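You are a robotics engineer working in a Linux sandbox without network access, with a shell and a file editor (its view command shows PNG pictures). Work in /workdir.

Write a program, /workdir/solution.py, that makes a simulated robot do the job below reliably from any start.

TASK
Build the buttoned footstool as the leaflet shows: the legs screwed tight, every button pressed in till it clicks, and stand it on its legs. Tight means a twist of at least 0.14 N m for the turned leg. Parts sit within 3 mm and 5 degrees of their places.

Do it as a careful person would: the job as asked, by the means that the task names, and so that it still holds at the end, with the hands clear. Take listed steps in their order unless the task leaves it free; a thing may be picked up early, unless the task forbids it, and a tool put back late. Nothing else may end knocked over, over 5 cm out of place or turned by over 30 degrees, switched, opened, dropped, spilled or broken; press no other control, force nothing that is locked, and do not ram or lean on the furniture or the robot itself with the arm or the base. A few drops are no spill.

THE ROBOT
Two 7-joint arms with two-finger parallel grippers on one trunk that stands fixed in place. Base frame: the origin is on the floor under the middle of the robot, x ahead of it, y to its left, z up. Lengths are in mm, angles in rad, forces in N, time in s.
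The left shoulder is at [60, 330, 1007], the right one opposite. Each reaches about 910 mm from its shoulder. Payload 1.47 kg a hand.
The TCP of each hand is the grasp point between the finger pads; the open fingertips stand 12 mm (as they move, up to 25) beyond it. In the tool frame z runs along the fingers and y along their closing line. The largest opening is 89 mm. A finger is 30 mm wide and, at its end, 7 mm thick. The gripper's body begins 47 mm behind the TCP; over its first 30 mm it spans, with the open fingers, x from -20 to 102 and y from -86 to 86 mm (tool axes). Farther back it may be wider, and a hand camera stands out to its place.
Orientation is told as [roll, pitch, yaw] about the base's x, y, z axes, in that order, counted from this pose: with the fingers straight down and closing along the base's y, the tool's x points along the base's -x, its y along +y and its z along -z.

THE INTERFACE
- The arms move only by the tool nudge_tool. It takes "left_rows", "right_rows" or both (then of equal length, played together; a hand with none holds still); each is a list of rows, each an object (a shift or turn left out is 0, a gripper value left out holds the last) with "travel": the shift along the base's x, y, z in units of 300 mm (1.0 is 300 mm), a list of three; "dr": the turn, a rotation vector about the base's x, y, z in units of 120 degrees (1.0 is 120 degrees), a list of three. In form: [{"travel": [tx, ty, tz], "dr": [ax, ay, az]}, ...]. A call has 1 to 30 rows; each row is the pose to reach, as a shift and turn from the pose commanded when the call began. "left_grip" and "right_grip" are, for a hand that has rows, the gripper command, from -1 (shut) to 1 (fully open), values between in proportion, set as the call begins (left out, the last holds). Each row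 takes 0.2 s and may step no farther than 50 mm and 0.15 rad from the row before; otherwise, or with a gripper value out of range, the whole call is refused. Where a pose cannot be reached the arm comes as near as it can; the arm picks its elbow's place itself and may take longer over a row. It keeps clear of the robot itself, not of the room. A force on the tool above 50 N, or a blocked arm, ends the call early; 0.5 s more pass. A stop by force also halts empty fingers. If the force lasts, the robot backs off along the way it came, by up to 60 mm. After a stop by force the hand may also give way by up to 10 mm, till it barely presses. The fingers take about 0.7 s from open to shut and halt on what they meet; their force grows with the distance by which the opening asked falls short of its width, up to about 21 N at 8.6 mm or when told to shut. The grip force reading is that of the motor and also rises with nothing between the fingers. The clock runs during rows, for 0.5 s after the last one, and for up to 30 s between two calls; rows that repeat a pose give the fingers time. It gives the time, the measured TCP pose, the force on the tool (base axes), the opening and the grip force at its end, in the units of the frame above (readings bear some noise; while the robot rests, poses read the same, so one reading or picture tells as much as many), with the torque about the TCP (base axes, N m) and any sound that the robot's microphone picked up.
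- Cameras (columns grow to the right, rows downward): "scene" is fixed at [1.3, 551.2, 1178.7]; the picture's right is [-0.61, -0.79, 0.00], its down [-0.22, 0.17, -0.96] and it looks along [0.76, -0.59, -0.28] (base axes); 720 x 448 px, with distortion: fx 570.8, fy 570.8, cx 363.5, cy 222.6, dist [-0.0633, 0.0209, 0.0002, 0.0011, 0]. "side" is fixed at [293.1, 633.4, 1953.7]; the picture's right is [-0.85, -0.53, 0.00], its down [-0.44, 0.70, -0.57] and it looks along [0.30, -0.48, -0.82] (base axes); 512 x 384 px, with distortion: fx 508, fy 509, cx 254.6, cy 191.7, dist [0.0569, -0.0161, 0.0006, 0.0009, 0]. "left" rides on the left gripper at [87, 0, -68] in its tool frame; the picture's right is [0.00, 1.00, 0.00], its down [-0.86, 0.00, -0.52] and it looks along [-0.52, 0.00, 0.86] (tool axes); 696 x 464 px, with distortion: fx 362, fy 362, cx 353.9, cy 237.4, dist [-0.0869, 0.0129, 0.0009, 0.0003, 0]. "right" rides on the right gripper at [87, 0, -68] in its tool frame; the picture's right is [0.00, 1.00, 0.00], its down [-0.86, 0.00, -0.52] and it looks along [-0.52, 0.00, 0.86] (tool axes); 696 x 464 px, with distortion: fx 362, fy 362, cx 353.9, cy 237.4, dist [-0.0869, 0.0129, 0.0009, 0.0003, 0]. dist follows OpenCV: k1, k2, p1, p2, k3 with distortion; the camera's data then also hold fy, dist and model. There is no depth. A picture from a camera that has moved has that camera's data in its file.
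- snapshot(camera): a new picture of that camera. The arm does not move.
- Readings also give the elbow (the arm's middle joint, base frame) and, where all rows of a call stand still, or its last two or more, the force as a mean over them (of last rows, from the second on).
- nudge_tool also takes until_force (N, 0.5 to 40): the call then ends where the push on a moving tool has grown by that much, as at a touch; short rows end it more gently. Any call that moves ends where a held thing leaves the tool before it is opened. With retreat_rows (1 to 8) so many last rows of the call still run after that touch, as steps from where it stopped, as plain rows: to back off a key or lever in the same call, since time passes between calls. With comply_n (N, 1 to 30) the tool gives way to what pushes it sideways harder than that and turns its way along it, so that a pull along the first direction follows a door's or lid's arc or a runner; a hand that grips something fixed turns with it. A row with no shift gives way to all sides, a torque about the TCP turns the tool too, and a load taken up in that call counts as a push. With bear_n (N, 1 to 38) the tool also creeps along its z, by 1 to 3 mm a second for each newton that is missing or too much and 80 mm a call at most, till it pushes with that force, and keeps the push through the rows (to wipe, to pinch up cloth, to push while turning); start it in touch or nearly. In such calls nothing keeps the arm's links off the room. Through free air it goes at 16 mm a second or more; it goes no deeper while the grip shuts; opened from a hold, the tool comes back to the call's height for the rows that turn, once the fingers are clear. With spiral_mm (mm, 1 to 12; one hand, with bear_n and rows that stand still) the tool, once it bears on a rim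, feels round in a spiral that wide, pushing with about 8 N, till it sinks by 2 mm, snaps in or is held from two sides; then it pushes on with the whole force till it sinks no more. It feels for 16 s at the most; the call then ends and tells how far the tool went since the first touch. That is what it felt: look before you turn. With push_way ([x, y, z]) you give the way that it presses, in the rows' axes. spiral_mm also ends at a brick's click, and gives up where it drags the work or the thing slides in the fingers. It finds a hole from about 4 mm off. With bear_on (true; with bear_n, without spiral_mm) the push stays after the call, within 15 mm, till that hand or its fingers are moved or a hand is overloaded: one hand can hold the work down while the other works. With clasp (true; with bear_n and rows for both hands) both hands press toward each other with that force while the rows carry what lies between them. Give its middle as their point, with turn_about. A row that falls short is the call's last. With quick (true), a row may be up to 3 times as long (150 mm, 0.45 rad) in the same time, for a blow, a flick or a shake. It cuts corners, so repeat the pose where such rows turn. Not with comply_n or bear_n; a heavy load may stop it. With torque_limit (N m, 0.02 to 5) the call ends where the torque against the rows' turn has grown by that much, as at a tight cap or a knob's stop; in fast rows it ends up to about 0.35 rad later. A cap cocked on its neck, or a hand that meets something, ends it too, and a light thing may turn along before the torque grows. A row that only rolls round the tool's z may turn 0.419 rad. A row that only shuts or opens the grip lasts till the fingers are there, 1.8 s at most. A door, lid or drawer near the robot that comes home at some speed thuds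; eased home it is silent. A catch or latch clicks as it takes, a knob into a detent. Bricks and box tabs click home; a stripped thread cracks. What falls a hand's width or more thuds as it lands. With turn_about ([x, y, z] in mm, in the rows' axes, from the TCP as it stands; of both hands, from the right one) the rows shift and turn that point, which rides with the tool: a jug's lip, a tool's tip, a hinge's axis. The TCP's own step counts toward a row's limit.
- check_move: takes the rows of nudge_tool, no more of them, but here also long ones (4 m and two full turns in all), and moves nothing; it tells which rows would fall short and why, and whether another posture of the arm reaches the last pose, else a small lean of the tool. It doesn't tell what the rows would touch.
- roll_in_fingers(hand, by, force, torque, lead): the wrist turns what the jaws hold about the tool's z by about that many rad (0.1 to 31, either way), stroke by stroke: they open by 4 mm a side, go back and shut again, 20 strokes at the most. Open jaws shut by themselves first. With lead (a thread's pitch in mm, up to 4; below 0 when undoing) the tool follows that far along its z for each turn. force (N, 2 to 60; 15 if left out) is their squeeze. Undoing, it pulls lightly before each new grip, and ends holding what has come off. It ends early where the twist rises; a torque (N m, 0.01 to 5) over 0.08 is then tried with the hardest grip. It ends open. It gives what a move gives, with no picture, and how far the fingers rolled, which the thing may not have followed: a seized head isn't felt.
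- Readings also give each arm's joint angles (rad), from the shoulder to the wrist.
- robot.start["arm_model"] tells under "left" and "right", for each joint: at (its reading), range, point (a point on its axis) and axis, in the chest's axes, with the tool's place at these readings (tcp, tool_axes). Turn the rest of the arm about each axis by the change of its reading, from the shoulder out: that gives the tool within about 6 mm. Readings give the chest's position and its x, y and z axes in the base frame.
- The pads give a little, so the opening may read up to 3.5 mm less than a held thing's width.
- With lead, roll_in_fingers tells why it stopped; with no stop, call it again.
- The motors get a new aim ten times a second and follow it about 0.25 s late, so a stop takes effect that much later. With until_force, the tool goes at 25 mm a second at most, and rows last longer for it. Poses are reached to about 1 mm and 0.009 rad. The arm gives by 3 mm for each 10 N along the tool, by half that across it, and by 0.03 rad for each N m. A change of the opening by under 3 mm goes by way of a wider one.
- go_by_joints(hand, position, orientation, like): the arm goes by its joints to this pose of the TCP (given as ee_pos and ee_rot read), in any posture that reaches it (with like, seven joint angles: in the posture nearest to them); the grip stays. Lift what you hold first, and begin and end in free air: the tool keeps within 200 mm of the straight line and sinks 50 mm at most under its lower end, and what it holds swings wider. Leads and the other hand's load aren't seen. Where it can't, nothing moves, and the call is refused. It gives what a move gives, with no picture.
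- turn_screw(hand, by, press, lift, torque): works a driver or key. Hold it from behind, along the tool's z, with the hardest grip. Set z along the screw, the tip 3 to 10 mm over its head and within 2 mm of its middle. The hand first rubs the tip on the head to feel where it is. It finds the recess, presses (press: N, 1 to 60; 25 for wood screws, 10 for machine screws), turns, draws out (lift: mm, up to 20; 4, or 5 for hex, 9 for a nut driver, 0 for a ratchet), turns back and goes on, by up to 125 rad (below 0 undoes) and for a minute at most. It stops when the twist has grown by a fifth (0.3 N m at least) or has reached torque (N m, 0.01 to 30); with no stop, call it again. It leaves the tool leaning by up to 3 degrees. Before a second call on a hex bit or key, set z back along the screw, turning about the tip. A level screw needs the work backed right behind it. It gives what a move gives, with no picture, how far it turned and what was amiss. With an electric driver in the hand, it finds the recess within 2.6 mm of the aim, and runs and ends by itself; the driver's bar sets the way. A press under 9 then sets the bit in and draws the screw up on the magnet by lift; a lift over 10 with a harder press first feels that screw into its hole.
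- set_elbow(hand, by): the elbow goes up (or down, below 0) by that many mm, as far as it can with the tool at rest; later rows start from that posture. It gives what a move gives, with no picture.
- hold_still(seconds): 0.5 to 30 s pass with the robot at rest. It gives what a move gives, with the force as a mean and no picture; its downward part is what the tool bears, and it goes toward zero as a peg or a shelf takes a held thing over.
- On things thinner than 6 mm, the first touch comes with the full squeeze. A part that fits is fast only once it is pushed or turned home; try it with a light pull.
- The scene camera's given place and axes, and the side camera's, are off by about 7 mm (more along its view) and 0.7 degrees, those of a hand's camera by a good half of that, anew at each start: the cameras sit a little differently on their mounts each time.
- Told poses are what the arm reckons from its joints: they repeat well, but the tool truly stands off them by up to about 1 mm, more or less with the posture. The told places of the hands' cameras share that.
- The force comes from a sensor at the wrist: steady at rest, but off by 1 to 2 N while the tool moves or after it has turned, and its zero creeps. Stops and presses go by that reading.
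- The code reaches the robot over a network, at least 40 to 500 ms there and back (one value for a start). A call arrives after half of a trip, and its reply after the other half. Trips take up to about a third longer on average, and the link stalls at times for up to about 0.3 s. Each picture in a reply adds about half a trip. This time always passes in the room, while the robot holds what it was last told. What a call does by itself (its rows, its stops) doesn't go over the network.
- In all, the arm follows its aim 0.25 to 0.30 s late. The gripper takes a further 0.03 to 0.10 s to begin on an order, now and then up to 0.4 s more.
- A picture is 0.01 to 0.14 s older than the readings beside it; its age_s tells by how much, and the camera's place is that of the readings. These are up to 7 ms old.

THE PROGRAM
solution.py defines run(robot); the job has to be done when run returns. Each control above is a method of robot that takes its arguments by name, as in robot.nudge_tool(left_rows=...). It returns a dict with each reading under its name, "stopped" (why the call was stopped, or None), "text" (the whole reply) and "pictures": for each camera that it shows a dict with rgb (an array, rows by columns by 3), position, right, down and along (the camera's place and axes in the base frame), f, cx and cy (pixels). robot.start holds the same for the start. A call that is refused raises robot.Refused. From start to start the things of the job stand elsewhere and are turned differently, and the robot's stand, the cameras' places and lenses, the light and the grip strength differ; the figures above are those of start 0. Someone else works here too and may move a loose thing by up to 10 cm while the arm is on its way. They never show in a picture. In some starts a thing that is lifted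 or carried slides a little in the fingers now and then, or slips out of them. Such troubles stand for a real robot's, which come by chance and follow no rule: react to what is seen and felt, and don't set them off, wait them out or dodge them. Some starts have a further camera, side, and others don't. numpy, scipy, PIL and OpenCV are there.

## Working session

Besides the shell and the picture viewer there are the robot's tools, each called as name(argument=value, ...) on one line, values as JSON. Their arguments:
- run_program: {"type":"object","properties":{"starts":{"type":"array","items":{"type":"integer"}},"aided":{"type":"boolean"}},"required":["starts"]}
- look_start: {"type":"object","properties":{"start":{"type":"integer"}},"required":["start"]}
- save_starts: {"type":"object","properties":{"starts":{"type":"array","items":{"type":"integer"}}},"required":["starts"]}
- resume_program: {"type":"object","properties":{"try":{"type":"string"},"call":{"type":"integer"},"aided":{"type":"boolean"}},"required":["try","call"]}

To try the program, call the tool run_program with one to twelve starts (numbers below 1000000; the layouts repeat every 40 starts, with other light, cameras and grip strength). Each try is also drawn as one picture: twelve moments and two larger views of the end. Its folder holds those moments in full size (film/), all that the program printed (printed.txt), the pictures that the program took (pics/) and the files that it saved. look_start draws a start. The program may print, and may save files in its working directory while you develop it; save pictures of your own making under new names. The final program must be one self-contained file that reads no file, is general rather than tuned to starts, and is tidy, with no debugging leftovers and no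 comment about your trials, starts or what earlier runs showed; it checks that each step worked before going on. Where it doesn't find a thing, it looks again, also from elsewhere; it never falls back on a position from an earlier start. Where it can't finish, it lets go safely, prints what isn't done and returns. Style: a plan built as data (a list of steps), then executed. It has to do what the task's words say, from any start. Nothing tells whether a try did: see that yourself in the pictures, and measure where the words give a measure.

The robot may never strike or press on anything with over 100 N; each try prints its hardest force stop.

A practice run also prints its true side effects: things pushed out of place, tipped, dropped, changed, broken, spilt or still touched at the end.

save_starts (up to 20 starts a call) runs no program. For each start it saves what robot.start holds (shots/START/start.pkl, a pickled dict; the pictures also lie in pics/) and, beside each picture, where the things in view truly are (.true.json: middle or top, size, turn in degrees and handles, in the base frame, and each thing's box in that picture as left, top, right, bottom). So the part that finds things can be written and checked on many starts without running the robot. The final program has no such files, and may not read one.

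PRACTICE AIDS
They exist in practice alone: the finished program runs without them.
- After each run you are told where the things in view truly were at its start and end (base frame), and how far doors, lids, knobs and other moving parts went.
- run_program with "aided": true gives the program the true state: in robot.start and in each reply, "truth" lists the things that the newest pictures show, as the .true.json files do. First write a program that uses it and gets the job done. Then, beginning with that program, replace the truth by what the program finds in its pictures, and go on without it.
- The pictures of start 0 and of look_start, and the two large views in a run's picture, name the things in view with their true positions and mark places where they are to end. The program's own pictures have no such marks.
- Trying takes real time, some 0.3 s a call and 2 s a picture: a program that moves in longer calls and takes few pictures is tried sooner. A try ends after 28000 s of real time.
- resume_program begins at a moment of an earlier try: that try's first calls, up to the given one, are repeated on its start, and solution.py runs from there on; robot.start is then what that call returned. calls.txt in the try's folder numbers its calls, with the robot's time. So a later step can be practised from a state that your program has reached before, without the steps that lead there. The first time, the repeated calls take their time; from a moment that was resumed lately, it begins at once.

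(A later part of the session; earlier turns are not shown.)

```bash
cd /workdir && cmp solution.py dev/sol_044.py && echo same && ls runs/044_start22 && cat runs/044_start22/printed.txt | tail -40
```

```text
same
calls.txt
film
film.png
pics
printed.txt
solution.py
The footstool is built and stands on its legs.
```

View /workdir/runs/044_start22/film.png

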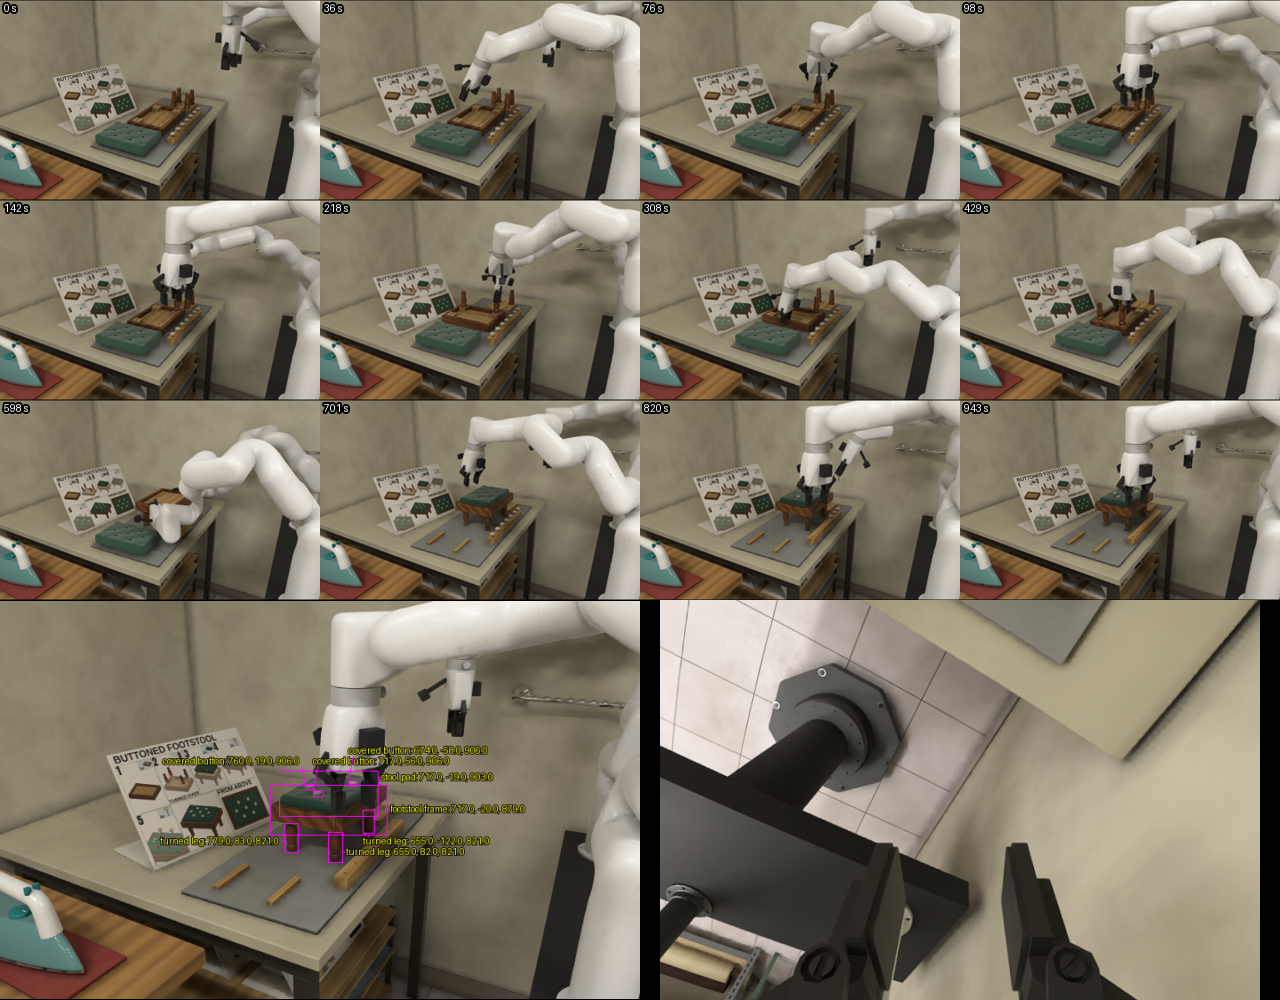

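```bash
cd /workdir && tail -12 runs/044_start22/calls.txt | cut -c1-260; ls runs/044_start22/pics | tail -12; ls runs/044_start22/film; grep -n "def " solution.py | tail -60
```

```text
435 920.1 s nudge_tool
436 922.5 s nudge_tool
437 925.0 s nudge_tool
438 926.4 s nudge_tool
439 928.2 s nudge_tool
440 930.3 s nudge_tool
441 933.9 s nudge_tool
442 935.1 s nudge_tool
443 937.7 s go_by_joints
444 940.3 s go_by_joints
445 940.6 s snapshot
446 942.5 s go_by_joints
467_right.json
467_right.png
469_right.json
469_right.png
480_right.json
480_right.png
486_right.json
486_right.png
488_right.json
488_right.png
499_right.json
499_right.png
00_0s.png
01_36s.png
02_76s.png
03_98s.png
04_142s.png
05_218s.png
06_308s.png
07_429s.png
08_598s.png
09_701s.png
10_820s.png
11_943s.png
1059:    def pad_is_up(self):
1062:    def rail_toward(self, way):
1067:    def feel_height(self, point):
1078:    def survey(self):
1102:    def room(self, with_pad=True):
1110:    def settled(self, pose, corners, lift):
1120:    def let_go(self, keep=False):
1140:    def take_stock(self):
1164:    def leg_is_missing(self):
1167:    def count_buttons(self, views):
1180:    def aloft(self, hand, tool):
1185:    def reach_in(self, hands, tools, width, touch=None):
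1206:    def draw_out(self, hand):
1211:    def leg_beds(self):
1223:    def button_beds(self):
1225:        def leeway(button):
1235:    def lay_down(self, hand, held):
1244:    def drag_leg(self, leg):
1261:    def recover(self, grips, width):
1290:    def pick_leg(self, lean):
1306:    def take(self, part, width):
1315:    def upright(self, way):
1320:    def see_held_leg(self, index):
1336:    def sink_stud(self, goal):
1344:    def set_leg(self, hand):
1352:        def stud_at(offset):
1389:    def see_leg(self, hand, index):
1402:    def screw_leg(self, hand):
1432:    def rail_pinch(self):
1442:    def turn_frame(self, quarters):
1450:    def slide_frame(self):
1483:    def tumble(self, grips, angle, place):
1493:    def tip_on_side(self):
1508:    def stand_up(self):
1533:    def turn_over(self):
1545:    def seat(self):
1550:    def level_pad(self):
1558:    def pusher(self, spot, out):
1568:    def push_pad(self, goal, extra):
1574:        def excess(spot, out):
1578:        def merit(spot, out):
1599:    def free_heel(self):
1613:    def pick_pad(self, start):
1635:    def carry_pad(self, held):
1648:    def see_held_pad(self, held):
1658:    def lay_pad(self):
1667:        def tucked(aside, height, roll):
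1694:    def fit_pad(self):
1711:    def button_attitude(self, point):
1716:    def pick_button(self, lean):
1736:    def set_button(self, index):
1742:        def tip_at(point):
1782:    def see_held_button(self):
1791:    def stem_depth(self):
1794:    def head_offsets(self, views, indices):
1804:    def centre_button(self, index, extra):
1817:    def press_button(self, index):
1837:    def inspect(self):
1875:def carry_out(job, name, step, arguments):
1889:def run(robot):
```

```bash
cd /workdir && tail -150 solution.py
```

```text
        self.park(LEFT)
        if self.taken is None:
            self.pick_button(lean)
        else:
            rig.travel(RIGHT, tip_at(eyelet + 80 * Z))
        for count, ahead in enumerate((0, 2.2, -2.2, 0, 4.5, -4.5, 7, -7)):
            sight = self.upright(way) @ unit(self.held.world(STEM_TIP) - CAMERA)
            rig.move(RIGHT, tip_at(self.pad.world(PLAIN_CLOTH) + sight * 80 / min(sight[2], -0.58)), step=30, rest=1)
            width = self.see_held_button()
            rig.move(RIGHT, tip_at(eyelet + (18 + count % 2 * 8) * Z), step=30, rest=1)
            view = rig.look(RIGHT)
            pixel = view.disc(eyelet, self.pad.axes, 5.5, 8)
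            if pixel is None or abs(rig.width(RIGHT) - width) > 0.4:
                continue
            eyelet = view.on_plane(pixel[None], eyelet)[0]
            rig.move(RIGHT, tip_at(eyelet + turn(Z, way) @ [ahead, 0, 5]), step=15)
            rig.shift(RIGHT, -16 * Z, step=2, until_force=4)
            if self.stem_depth() > 6:
                rig.move(RIGHT, tip_at(self.seat().world(HOLES[index] - 33 * Z)), step=3, until_force=7)
            if self.stem_depth() > 15:
                break
            self.held += min(self.stem_depth(), 0) * self.held.axes[:, 2]
            rig.move(RIGHT, tip_at(eyelet + 18 * Z), step=15)
        else:
            raise Trouble("the stem did not find its eyelet")
        rig.grip(RIGHT, 34, rest=1)
        self.taken = None
        self.threaded.add(index)
        rig.move(RIGHT, rig.aim[RIGHT].back(12) + 20 * Z)

    def see_held_button(self):
        """Finds how the button sits in the fingers. Gives their opening, which changes if it tips any further."""
        view, tool = self.rig.look(RIGHT), self.rig.pose(RIGHT)
        button = find_held_button(view, tool @ self.held)
        if button is None:
            raise Trouble("the button was not found in the hand")
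        self.held = tool.inverse() @ button
        return self.rig.width(RIGHT)

    def stem_depth(self):
        return -self.pad.local((self.rig.pose(RIGHT) @ self.held).world(STEM_TIP))[2]

    def head_offsets(self, views, indices):
        """For those of the buttons that show in some pictures, how far each stands from its hole in the frame."""
        offsets = {}
        for index in indices:
            top = self.seat().world(HOLES[index] + (HEAD_HEIGHT + 1) * Z)
            head, share = HEAD.fit(views, Pose(top), np.diag([2, 2, 1]))
            if share > 0.6 and flat_distance(head.at, top) < 7:
                offsets[index] = at_height(head.at - top, 0)
        return offsets

    def centre_button(self, index, extra):
        """Shifts the pad within its play, so that a loose button comes over its hole."""
        for view in self.viewpoints(RIGHT, self.seat().at):
            loose, fast = self.head_offsets([view], [index]), self.head_offsets([view], self.fastened)
            if loose:
                self.pad = self.seat() + loose[index]
                self.frame += sum(fast.values()) / max(len(fast), 1)
                self.push_pad(self.seat(), extra)
                self.pad = self.seat()
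                self.park(LEFT)
                return
        raise Trouble("the button is not where it was")

    def press_button(self, index):
        """Presses on a button's head till it clicks."""
        rig = self.rig
        if index not in self.threaded:
            self.set_button(index)
        for attempt in range(4):
            if attempt:
                self.centre_button(index, 0.7 * (attempt - 1))
            top = self.seat().world(HOLES[index] + HEAD_HEIGHT * Z)
            touch = poke(top, tool_axes(*self.button_attitude(top), 0))
            if np.linalg.norm(rig.aim[RIGHT].turn_to(touch)) > 0.2:
                rig.travel(RIGHT, touch + 80 * Z)
            rig.move(RIGHT, touch + 10 * Z, SHUT, rest=1)
            rig.shift(RIGHT, -20 * Z, step=1.5, until_force=10)
            rig.move(RIGHT, touch + 50 * Z, 38)
            if rig.clicked:
                self.fastened.add(index)
                return
        raise Trouble("the button did not click")

    def inspect(self):
        """Sees that all the heads sit in their places, and takes the hands away."""
        unseen = set(self.fastened)
        for view in self.viewpoints(RIGHT, self.seat().at):
            unseen -= set(self.head_offsets([view], unseen))
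            if not unseen:
                self.park(RIGHT)
                return
        raise Trouble("not all the buttons sit in their places")


# ---------------------------------------------------------------- the plan

ATTEMPTS = 5
MISHAPS = (Trouble, ValueError, cv2.error)  # the last two come from pictures that make no sense
BUTTON_ORDER = {"middle left": 2, "middle": 0, "middle right": 1,
                "far left": 5, "far right": 3, "near left": 6, "near right": 4}

PLAN = [
    ("find the parts", Job.survey, ()),
    ("set the first leg in", Job.set_leg, (RIGHT,)),
    ("screw the first leg tight", Job.screw_leg, (RIGHT,)),
    ("slide the frame a quarter round", Job.turn_frame, (1,)),
    ("set the second leg in", Job.set_leg, (RIGHT,)),
    ("screw the second leg tight", Job.screw_leg, (RIGHT,)),
    ("slide the frame another quarter round", Job.turn_frame, (2,)),
    ("set the third leg in", Job.set_leg, (LEFT,)),
    ("screw the third leg tight", Job.screw_leg, (LEFT,)),
    ("set the fourth leg in", Job.set_leg, (RIGHT,)),
    ("screw the fourth leg tight", Job.screw_leg, (RIGHT,)),
    ("stand the stool on its legs", Job.turn_over, ()),
    ("lay the pad in", Job.fit_pad, ()),
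    *[(f"{verb} the {place} button in", step, (index,)) for place, index in BUTTON_ORDER.items()
      for verb, step in (("set", Job.set_button), ("press", Job.press_button))],
    ("look the stool over", Job.inspect, ()),
]


def carry_out(job, name, step, arguments):
    """Does one step, after trouble with a fresh look at everything. Tells whether it worked."""
    for attempt in range(ATTEMPTS):
        try:
            if attempt:
                job.let_go(keep=True)
                job.take_stock()
            step(job, *arguments)
            return True
        except MISHAPS as trouble:
            print(f"Trouble with '{name}': {trouble}")
    return False


def run(robot):
    job = Job(robot)
    steps = list(PLAN)
    while steps and carry_out(job, *steps[0]):
        steps.pop(0)
    if not steps:
        print("The footstool is built and stands on its legs.")
        return
    try:
        job.let_go()
    except Trouble as trouble:
        print(f"Trouble with letting go: {trouble}")
    print("Not done: " + "; ".join(name for name, *_ in steps))
```

View /workdir/runs/044_start22/pics/499_right.png

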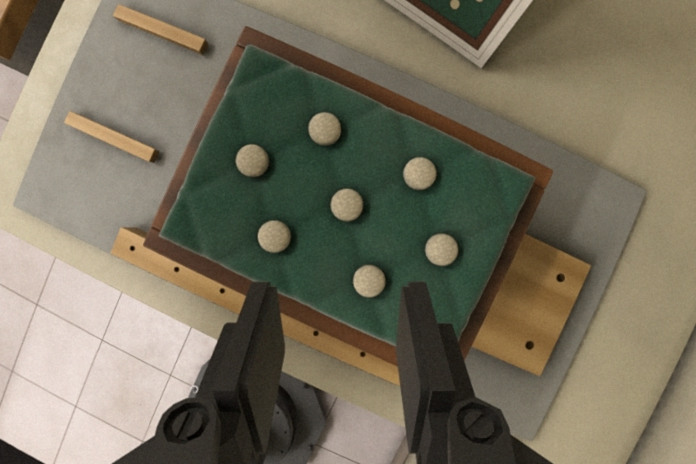

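```bash
cd /workdir && grep -n "def park" -A14 solution.py; grep -n "^PARK\|^REST\|^HOME" solution.py
```

```text
1015:    def park(self, hand):
1016-        rest = Pose(REST[hand], tool_axes(0, 0, SIDE[hand] * 150))
1017-        if np.linalg.norm(self.rig.aim[hand].at - rest.at) > 5:
1018-            self.rig.travel(hand, rest)
1019-
1020-    def tour(self, stations, rise=0):
1021-        """Pictures of the work place, by one hand after the other."""
1022-        views = []
1023-        for hand in (RIGHT, LEFT):
1024-            side = SIDE[hand]
1025-            self.park(OTHER[hand])
1026-            for (x, y, z), (lean, way, spin) in stations:
1027-                self.rig.travel(hand, Pose([x, side * y, z + rise], tool_axes(lean, side * way, side * spin)))
1028-                views.append(self.rig.look(hand))
1029-        self.park(LEFT)
947:REST = {LEFT: (470, 380, 1060), RIGHT: (470, -270, 1060)}
```

run_program(starts=[32,33,34,35,36,37,38,39])

```text
start 32: the program ran to its end; ended at 908 s after 437 calls; force stops 0; side effects: none; picture: runs/045_start32/film.png
truly, at the start (base frame, mm): footstool frame middle [728.0, 32.0, 789.0], turned -88.0 degrees; stool pad middle [730.0, 292.0, 799.0], turned 2.0 degrees; turned leg middle [656.0, -255.0, 824.0], turned -88.0 degrees; turned leg middle [653.0, -180.0, 824.0], turned -88.0 degrees; turned leg middle [741.0, -253.0, 824.0], turned -88.0 degrees; turned leg middle [738.0, -178.0, 824.0], turned -88.0 degrees; covered button middle [561.0, 195.0, 794.0], turned -88.0 degrees; covered button middle [563.0, 139.0, 794.0], turned -88.0 degrees; covered button middle [565.0, 83.0, 794.0], turned -88.0 degrees; covered button middle [566.0, 27.0, 794.0], turned -88.0 degrees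; covered button middle [568.0, -29.0, 794.0], turned -88.0 degrees; covered button middle [569.0, -85.0, 794.0], turned -88.0 degrees; covered button middle [571.0, -141.0, 794.0], turned -88.0 degrees; grey job board middle [708.0, 31.0, 779.0], turned -88.0 degrees
truly, at the end (base frame, mm): footstool frame middle [701.0, -3.0, 879.0], turned 90.0 degrees; stool pad middle [701.0, -4.0, 903.0], turned -90.0 degrees; turned leg middle [762.0, -105.0, 821.0], turned -109.0 degrees; turned leg middle [638.0, -105.0, 821.0], turned 164.0 degrees; turned leg middle [763.0, 99.0, 821.0], turned -121.0 degrees; turned leg middle [639.0, 99.0, 821.0], turned 79.0 degrees; covered button middle [701.0, 73.0, 906.0], turned -71.0 degrees; covered button middle [701.0, -3.0, 906.0], turned -78.0 degrees; covered button middle [701.0, -79.0, 906.0], turned -85.0 degrees; covered button middle [744.0, 35.0, 906.0], turned -76.0 degrees; covered button middle [744.0, -41.0, 906.0], turned -83.0 degrees; covered button middle [658.0, 35.0, 906.0], turned -70.0 degrees; covered button middle [658.0, -41.0, 906.0], turned -78.0 degrees
The footstool is built and stands on its legs.

start 33: the program ran to its end; ended at 897 s after 440 calls; force stops 0; side effects: none; picture: runs/045_start33/film.png
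truly, at the start (base frame, mm): footstool frame middle [740.0, -36.0, 789.0], turned -88.0 degrees; stool pad middle [741.0, 224.0, 799.0], turned 2.0 degrees; turned leg middle [669.0, -323.0, 824.0], turned -88.0 degrees; turned leg middle [667.0, -248.0, 824.0], turned -88.0 degrees; turned leg middle [754.0, -321.0, 824.0], turned -88.0 degrees; turned leg middle [752.0, -246.0, 824.0], turned -88.0 degrees; covered button middle [573.0, 126.0, 794.0], turned -88.0 degrees; covered button middle [575.0, 70.0, 794.0], turned -88.0 degrees; covered button middle [577.0, 14.0, 794.0], turned -88.0 degrees; covered button middle [578.0, -42.0, 794.0], turned -88.0 degrees; covered button middle [580.0, -98.0, 794.0], turned -88.0 degrees; covered button middle [582.0, -154.0, 794.0], turned -88.0 degrees; covered button middle [584.0, -210.0, 794.0], turned -88.0 degrees
truly, at the end (base frame, mm): footstool frame middle [712.0, -71.0, 879.0], turned 90.0 degrees; stool pad middle [712.0, -70.0, 903.0], turned -90.0 degrees; turned leg middle [773.0, -173.0, 821.0], turned -111.0 degrees; turned leg middle [649.0, -173.0, 821.0], turned 163.0 degrees; turned leg middle [774.0, 31.0, 821.0], turned -127.0 degrees; turned leg middle [650.0, 31.0, 821.0], turned 80.0 degrees; covered button middle [712.0, 5.0, 906.0], turned -71.0 degrees; covered button middle [712.0, -71.0, 906.0], turned -86.0 degrees; covered button middle [711.0, -147.0, 906.0], turned -92.0 degrees; covered button middle [755.0, -33.0, 906.0], turned -82.0 degrees; covered button middle [755.0, -109.0, 906.0], turned -90.0 degrees; covered button middle [669.0, -33.0, 906.0], turned -80.0 degrees; covered button middle [669.0, -109.0, 906.0], turned -86.0 degrees; grey job board middle [720.0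, -37.0, 779.0], turned -88.0 degrees
The footstool is built and stands on its legs.

start 34: the program ran to its end; ended at 1000 s after 436 calls; force stops 0; side effects: none; picture: runs/045_start34/film.png
truly, at the start (base frame, mm): footstool frame middle [739.0, 39.0, 789.0], turned -90.0 degrees; stool pad middle [748.0, 299.0, 799.0], turned 0.0 degrees; turned leg middle [660.0, -246.0, 824.0], turned -90.0 degrees; turned leg middle [660.0, -171.0, 824.0], turned -90.0 degrees; turned leg middle [745.0, -246.0, 824.0], turned -90.0 degrees; turned leg middle [745.0, -171.0, 824.0], turned -90.0 degrees; covered button middle [577.0, 206.0, 794.0], turned -90.0 degrees; covered button middle [577.0, 150.0, 794.0], turned -90.0 degrees; covered button middle [577.0, 94.0, 794.0], turned -90.0 degrees; covered button middle [577.0, 38.0, 794.0], turned -90.0 degrees; covered button middle [577.0, -18.0, 794.0], turned -90.0 degrees; covered button middle [578.0, -74.0, 794.0], turned -90.0 degrees; covered button middle [578.0, -130.0, 794.0], turned -90.0 degrees; grey job board middle [719.0, 39.0, 779.0], turned -90.0 degrees
truly, at the end (base frame, mm): footstool frame middle [709.0, 4.0, 879.0], turned 90.0 degrees; stool pad middle [709.0, 3.0, 903.0], turned -90.0 degrees; turned leg middle [771.0, -99.0, 821.0], turned -111.0 degrees; turned leg middle [647.0, -98.0, 821.0], turned 166.0 degrees; turned leg middle [772.0, 105.0, 821.0], turned -121.0 degrees; turned leg middle [648.0, 106.0, 821.0], turned 79.0 degrees; covered button middle [710.0, 80.0, 906.0], turned -75.0 degrees; covered button middle [709.0, 4.0, 906.0], turned -79.0 degrees; covered button middle [709.0, -72.0, 906.0], turned -86.0 degrees; covered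 button middle [753.0, 41.0, 906.0], turned -74.0 degrees; covered button middle [752.0, -35.0, 906.0], turned -81.0 degrees; covered button middle [667.0, 42.0, 906.0], turned -74.0 degrees; covered button middle [666.0, -34.0, 906.0], turned -82.0 degrees
The footstool is built and stands on its legs.

start 35: the program ran to its end; ended at 881 s after 446 calls; force stops 0; side effects: none; picture: runs/045_start35/film.png
truly, at the start (base frame, mm): footstool frame middle [740.0, 5.0, 789.0], turned -89.0 degrees; stool pad middle [743.0, 265.0, 799.0], turned 1.0 degrees; turned leg middle [667.0, -282.0, 824.0], turned -89.0 degrees; turned leg middle [665.0, -207.0, 824.0], turned -89.0 degrees; turned leg middle [752.0, -280.0, 824.0], turned -89.0 degrees; turned leg middle [750.0, -205.0, 824.0], turned -89.0 degrees; covered button middle [574.0, 168.0, 794.0], turned -89.0 degrees; covered button middle [575.0, 112.0, 794.0], turned -89.0 degrees; covered button middle [577.0, 56.0, 794.0], turned -89.0 degrees; covered button middle [578.0, 0.0, 794.0], turned -89.0 degrees; covered button middle [579.0, -56.0, 794.0], turned -89.0 degrees; covered button middle [581.0, -112.0, 794.0], turned -89.0 degrees; covered button middle [582.0, -168.0, 794.0], turned -89.0 degrees; grey job board middle [720.0, 5.0, 779.0], turned -89.0 degrees
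truly, at the end (base frame, mm): footstool frame middle [712.0, -30.0, 879.0], turned 90.0 degrees; stool pad middle [712.0, -29.0, 903.0], turned -90.0 degrees; turned leg middle [774.0, -131.0, 821.0], turned -109.0 degrees; turned leg middle [650.0, -132.0, 821.0], turned 163.0 degrees; turned leg middle [773.0, 73.0, 821.0], turned -124.0 degrees; turned leg middle [649.0, 72.0, 821.0], turned 76.0 degrees; covered button middle [711.0, 46.0, 906.0], turned -76.0 degrees; covered button middle [712.0, -30.0, 906.0], turned -83.0 degrees; covered button middle [712.0, -106.0, 906.0], turned -88.0 degrees; covered button middle [755.0, 9.0, 906.0], turned -79.0 degrees; covered button middle [755.0, -67.0, 906.0], turned -87.0 degrees; covered button middle [669.0, 8.0, 906.0], turned -78.0 degrees; covered button middle [669.0, -68.0, 906.0], turned -82.0 degrees; grey job board middle [720.0, 5.0, 779.0], turned -89.0 degrees
The footstool is built and stands on its legs.

start 36: the program ran to its end; ended at 845 s after 459 calls; force stops 0; side effects: none; picture: runs/045_start36/film.png
truly, at the start (base frame, mm): footstool frame middle [744.0, -6.0, 789.0], turned -89.0 degrees; stool pad middle [751.0, 254.0, 799.0], turned 1.0 degrees; turned leg middle [667.0, -292.0, 824.0], turned -89.0 degrees; turned leg middle [666.0, -217.0, 824.0], turned -89.0 degrees; turned leg middle [752.0, -291.0, 824.0], turned -89.0 degrees; turned leg middle [751.0, -216.0, 824.0], turned -89.0 degrees; covered button middle [580.0, 159.0, 794.0], turned -89.0 degrees; covered button middle [581.0, 103.0, 794.0], turned -89.0 degrees; covered button middle [582.0, 47.0, 794.0], turned -89.0 degrees; covered button middle [582.0, -9.0, 794.0], turned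 -89.0 degrees; covered button middle [583.0, -65.0, 794.0], turned -89.0 degrees; covered button middle [583.0, -121.0, 794.0], turned -89.0 degrees; covered button middle [584.0, -177.0, 794.0], turned -89.0 degrees
truly, at the end (base frame, mm): footstool frame middle [716.0, -39.0, 879.0], turned 90.0 degrees; stool pad middle [717.0, -38.0, 903.0], turned -90.0 degrees; turned leg middle [778.0, -141.0, 821.0], turned -114.0 degrees; turned leg middle [654.0, -141.0, 821.0], turned 166.0 degrees; turned leg middle [779.0, 63.0, 821.0], turned -123.0 degrees; turned leg middle [655.0, 63.0, 821.0], turned 79.0 degrees; covered button middle [717.0, 37.0, 906.0], turned -76.0 degrees; covered button middle [716.0, -39.0, 906.0], turned -84.0 degrees; covered button middle [716.0, -115.0, 906.0], turned -91.0 degrees; covered button middle [759.0, -1.0, 906.0], turned -72.0 degrees; covered button middle [759.0, -77.0, 906.0], turned -87.0 degrees; covered button middle [673.0, -1.0, 906.0], turned -80.0 degrees; covered button middle [673.0, -77.0, 906.0], turned -86.0 degrees; grey job board middle [724.0, -6.0, 779.0], turned -89.0 degrees
The footstool is built and stands on its legs.

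start 37: the program ran to its end; ended at 960 s after 436 calls; force stops 0; side effects: none; picture: runs/045_start37/film.png
truly, at the start (base frame, mm): footstool frame middle [738.0, 18.0, 789.0], turned -93.0 degrees; stool pad middle [762.0, 277.0, 799.0], turned -3.0 degrees; turned leg middle [643.0, -262.0, 824.0], turned -93.0 degrees; turned leg middle [647.0, -187.0, 824.0], turned -93.0 degrees; turned leg middle [727.0, -267.0, 824.0], turned -93.0 degrees; turned leg middle [732.0, -192.0, 824.0], turned -93.0 degrees; covered button middle [586.0, 194.0, 794.0], turned -93.0 degrees; covered button middle [583.0, 138.0, 794.0], turned -93.0 degrees; covered button middle [580.0, 82.0, 794.0], turned -93.0 degrees; covered button middle [577.0, 26.0, 794.0], turned -93.0 degrees; covered button middle [574.0, -29.0, 794.0], turned -93.0 degrees; covered button middle [570.0, -85.0, 794.0], turned -93.0 degrees; covered button middle [567.0, -141.0, 794.0], turned -93.0 degrees; grey job board middle [718.0, 19.0, 779.0], turned -93.0 degrees
truly, at the end (base frame, mm): footstool frame middle [709.0, -14.0, 879.0], turned 85.0 degrees; stool pad middle [708.0, -15.0, 903.0], turned -95.0 degrees; turned leg middle [763.0, -121.0, 821.0], turned -112.0 degrees; turned leg middle [639.0, -111.0, 821.0], turned 162.0 degrees; turned leg middle [779.0, 83.0, 821.0], turned -127.0 degrees; turned leg middle [655.0, 93.0, 821.0], turned 72.0 degrees; covered button middle [715.0, 62.0, 906.0], turned -67.0 degrees; covered button middle [709.0, -14.0, 906.0], turned -76.0 degrees; covered button middle [703.0, -90.0, 906.0], turned -82.0 degrees; covered button middle [755.0, 20.0, 906.0], turned -74.0 degrees; covered button middle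 [749.0, -55.0, 906.0], turned -69.0 degrees; covered button middle [669.0, 27.0, 906.0], turned -72.0 degrees; covered button middle [663.0, -49.0, 906.0], turned -71.0 degrees
The footstool is built and stands on its legs.

start 38: the program ran to its end; ended at 993 s after 503 calls; force stops 0; side effects: none; picture: runs/045_start38/film.png
truly, at the start (base frame, mm): footstool frame middle [727.0, 9.0, 789.0], turned -90.0 degrees; stool pad middle [736.0, 269.0, 799.0], turned 0.0 degrees; turned leg middle [648.0, -276.0, 824.0], turned -90.0 degrees; turned leg middle [647.0, -201.0, 824.0], turned -90.0 degrees; turned leg middle [733.0, -276.0, 824.0], turned -90.0 degrees; turned leg middle [732.0, -201.0, 824.0], turned -90.0 degrees; covered button middle [564.0, 176.0, 794.0], turned -90.0 degrees; covered button middle [565.0, 120.0, 794.0], turned -90.0 degrees; covered button middle [565.0, 64.0, 794.0], turned -90.0 degrees; covered button middle [565.0, 8.0, 794.0], turned -90.0 degrees; covered button middle [565.0, -48.0, 794.0], turned -90.0 degrees; covered button middle [565.0, -104.0, 794.0], turned -90.0 degrees; covered button middle [566.0, -160.0, 794.0], turned -90.0 degrees; grey job board middle [707.0, 9.0, 779.0], turned -90.0 degrees
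truly, at the end (base frame, mm): footstool frame middle [702.0, -26.0, 879.0], turned 89.0 degrees; stool pad middle [701.0, -25.0, 903.0], turned -91.0 degrees; turned leg middle [761.0, -129.0, 821.0], turned -105.0 degrees; turned leg middle [637.0, -126.0, 821.0], turned 166.0 degrees; turned leg middle [766.0, 75.0, 821.0], turned -119.0 degrees; turned leg middle [642.0, 78.0, 821.0], turned 78.0 degrees; covered button middle [704.0, 50.0, 906.0], turned -78.0 degrees; covered button middle [702.0, -26.0, 906.0], turned -82.0 degrees; covered button middle [700.0, -102.0, 906.0], turned -81.0 degrees; covered button middle [746.0, 11.0, 906.0], turned -76.0 degrees; covered button middle [744.0, -65.0, 906.0], turned -84.0 degrees; covered button middle [660.0, 13.0, 906.0], turned -75.0 degrees; covered button middle [658.0, -63.0, 906.0], turned -82.0 degrees; grey job board middle [707.0, 9.0, 779.0], turned -90.0 degrees
Trouble with 'set the third leg in': stopped in row 1 (right hand): the held thing left the tool; the commanded pose is now the measured one
The footstool is built and stands on its legs.

start 39: the program ran to its end; ended at 799 s after 354 calls; force stops 0; side effects: none; picture: runs/045_start39/film.png
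truly, at the start (base frame, mm): footstool frame middle [732.0, 36.0, 789.0], turned -88.0 degrees; stool pad middle [732.0, 296.0, 799.0], turned 2.0 degrees; turned leg middle [664.0, -252.0, 824.0], turned -88.0 degrees; turned leg middle [661.0, -177.0, 824.0], turned -88.0 degrees; turned leg middle [749.0, -249.0, 824.0], turned -88.0 degrees; turned leg middle [746.0, -174.0, 824.0], turned -88.0 degrees; covered button middle [564.0, 196.0, 794.0], turned -88.0 degrees; covered button middle [566.0, 141.0, 794.0], turned -88.0 degrees; covered button middle [569.0, 85.0, 794.0], turned -88.0 degrees; covered button middle [571.0, 29.0, 794.0], turned -88.0 degrees; covered button middle [573.0, -27.0, 794.0], turned -88.0 degrees; covered button middle [575.0, -83.0, 794.0], turned -88.0 degrees; covered button middle [578.0, -139.0, 794.0], turned -88.0 degrees; grey job board middle [712.0, 35.0, 779.0], turned -88.0 degrees
truly, at the end (base frame, mm): footstool frame middle [720.0, 25.0, 789.0], turned 92.0 degrees; stool pad middle [732.0, 296.0, 799.0], turned 2.0 degrees; turned leg middle [655.0, 125.0, 847.0], turned -58.0 degrees; turned leg middle [785.0, -75.0, 847.0], turned 13.0 degrees; turned leg middle [813.0, -241.0, 795.0], turned -84.0 degrees; turned leg middle [779.0, 129.0, 847.0], turned 91.0 degrees; covered button middle [564.0, 196.0, 794.0], turned -88.0 degrees; covered button middle [566.0, 141.0, 794.0], turned -88.0 degrees; covered button middle [569.0, 85.0, 794.0], turned -88.0 degrees; covered button middle [571.0, 29.0, 794.0], turned -88.0 degrees; covered button middle [573.0, -27.0, 794.0], turned -88.0 degrees; covered button middle [575.0, -83.0, 794.0], turned -88.0 degrees; covered button middle [578.0, -139.0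, 794.0], turned -88.0 degrees
Trouble with 'set the third leg in': stopped in row 1 (right hand): the held thing left the tool; the commanded pose is now the measured one
Trouble with 'set the fourth leg in': no further leg could be taken up
Trouble with 'set the fourth leg in': no further leg could be taken up
Trouble with 'set the fourth leg in': no further leg could be taken up
Trouble with 'set the fourth leg in': no further leg could be taken up
Trouble with 'set the fourth leg in': no further leg could be taken up
Not done: set the fourth leg in; screw the fourth leg tight; stand the stool on its legs; lay the pad in; set the middle left button in; press the middle left button in; set the middle button in; press the middle button in; set the middle right button in; press the middle right button in; set the far left button in; press the far left button in; set the far right button in; press the far right button in; set the near left button in; press the near left button in; set the near right button in; press the near right button in; look the stool over
```

View /workdir/runs/045_start39/film.png

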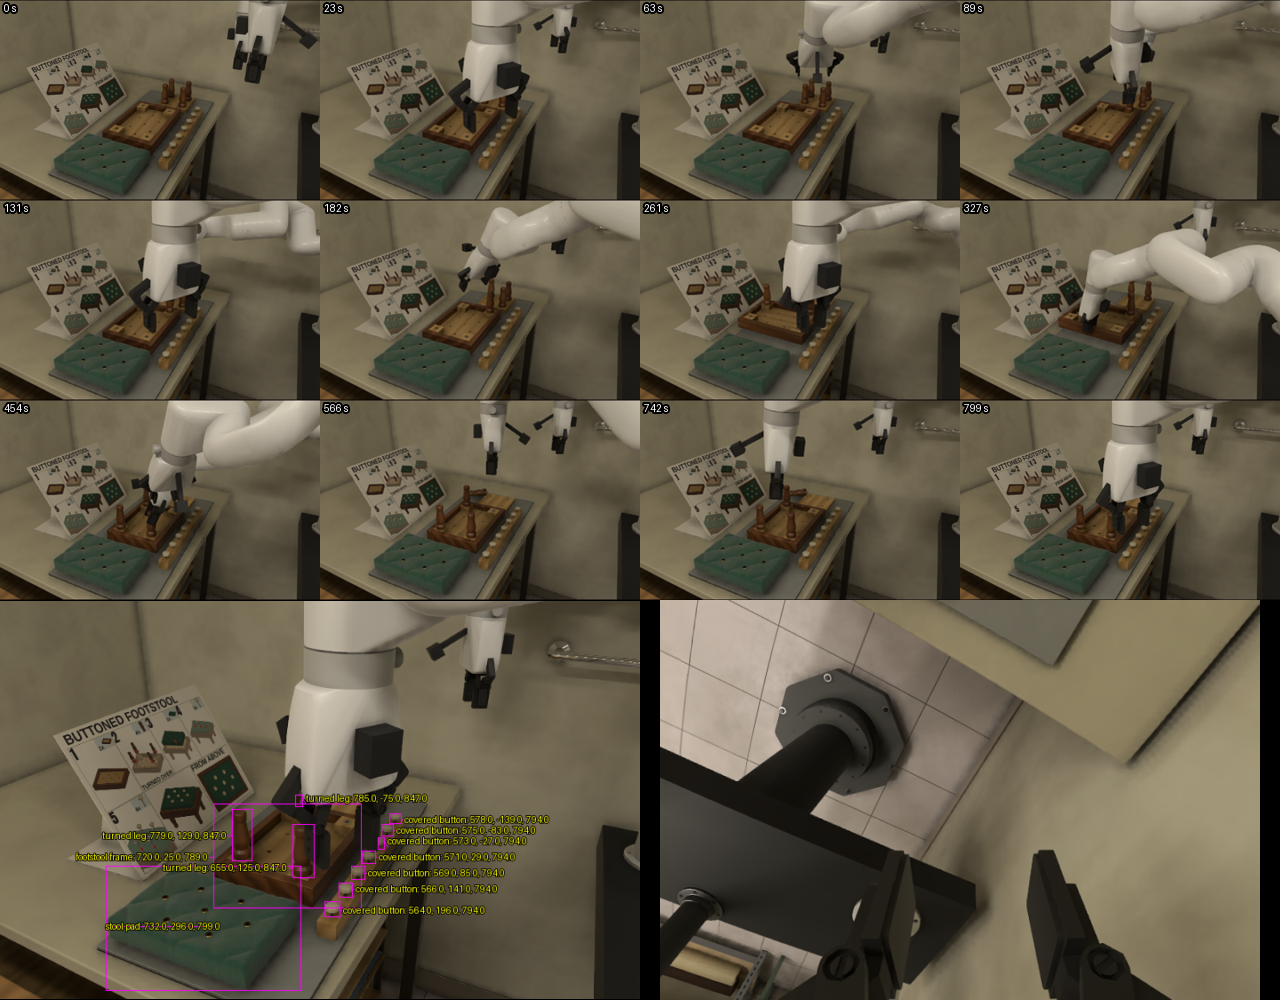

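View /workdir/runs/045_start38/film.png

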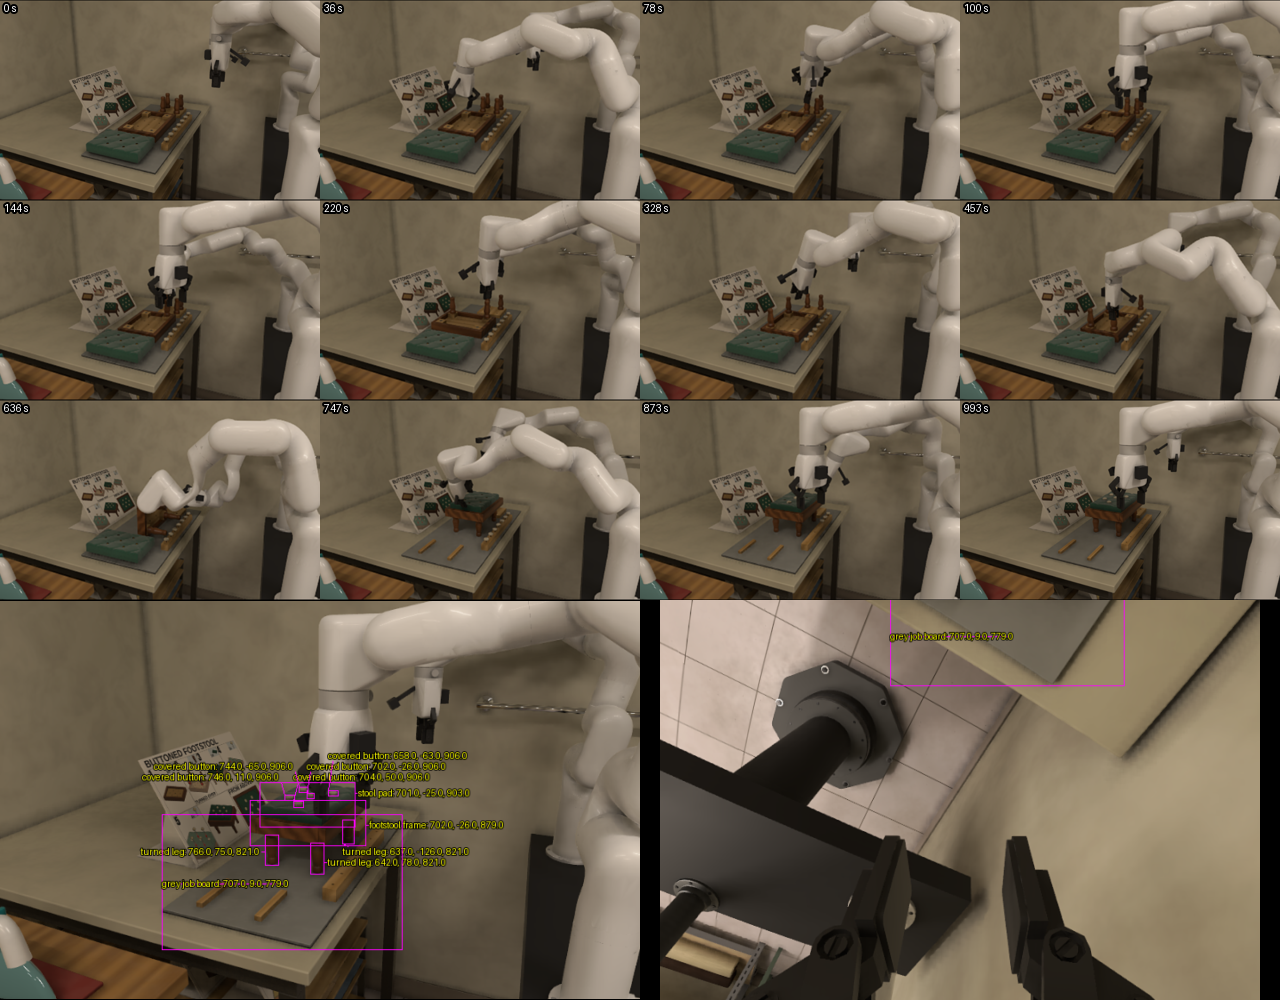

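```bash
cd /workdir; ls src dev; wc -l src/*
```

```text
dev:
ba.pkl
e1.py
e2.py
e3.py
e4.py
e5.py
ed.py
env.py
geo.py
hook.py
kin.py
lg.sh
lib0.py
lint.py
mk.py
mont.py
shape.py
sol_017.py
sol_044.py
src_017
src_020
src_027
src_031
src_036
src_038
src_041
src_043
src_044
stats.py
t1.py
t10.py
t11.py
t12.py
t13.py
t14.py
t15.py
t16.py
t17.py
t18.py
t19.py
t2.py
t20.py
t21.py
t22.py
t23.py
t24.py
t25.py
t26.py
t27.py
t28.py
t3.py
t4.py
t40.py
t41.py
t42.py
t43.py
t44.py
t45.py
t46.py
t47.py
t48.py
t49.py
t5.py
t50.py
t51.py
t52.py
t6.py
t7.py
t8.py
t9.py
tips.pkl
vis.py
x1.py
x10.py
x11.py
x12.py
x2.py
x3.py
x4.py
x5.py
x6.py
x7.py
x8.py
x9.py

src:
a_base.py
b_rig.py
c_view.py
d_find.py
d_room.py
e_job.py
f_plan.py
   99 src/a_base.py
  198 src/b_rig.py
  226 src/c_view.py
  283 src/d_find.py
  140 src/d_room.py
  930 src/e_job.py
   54 src/f_plan.py
 1930 total
```

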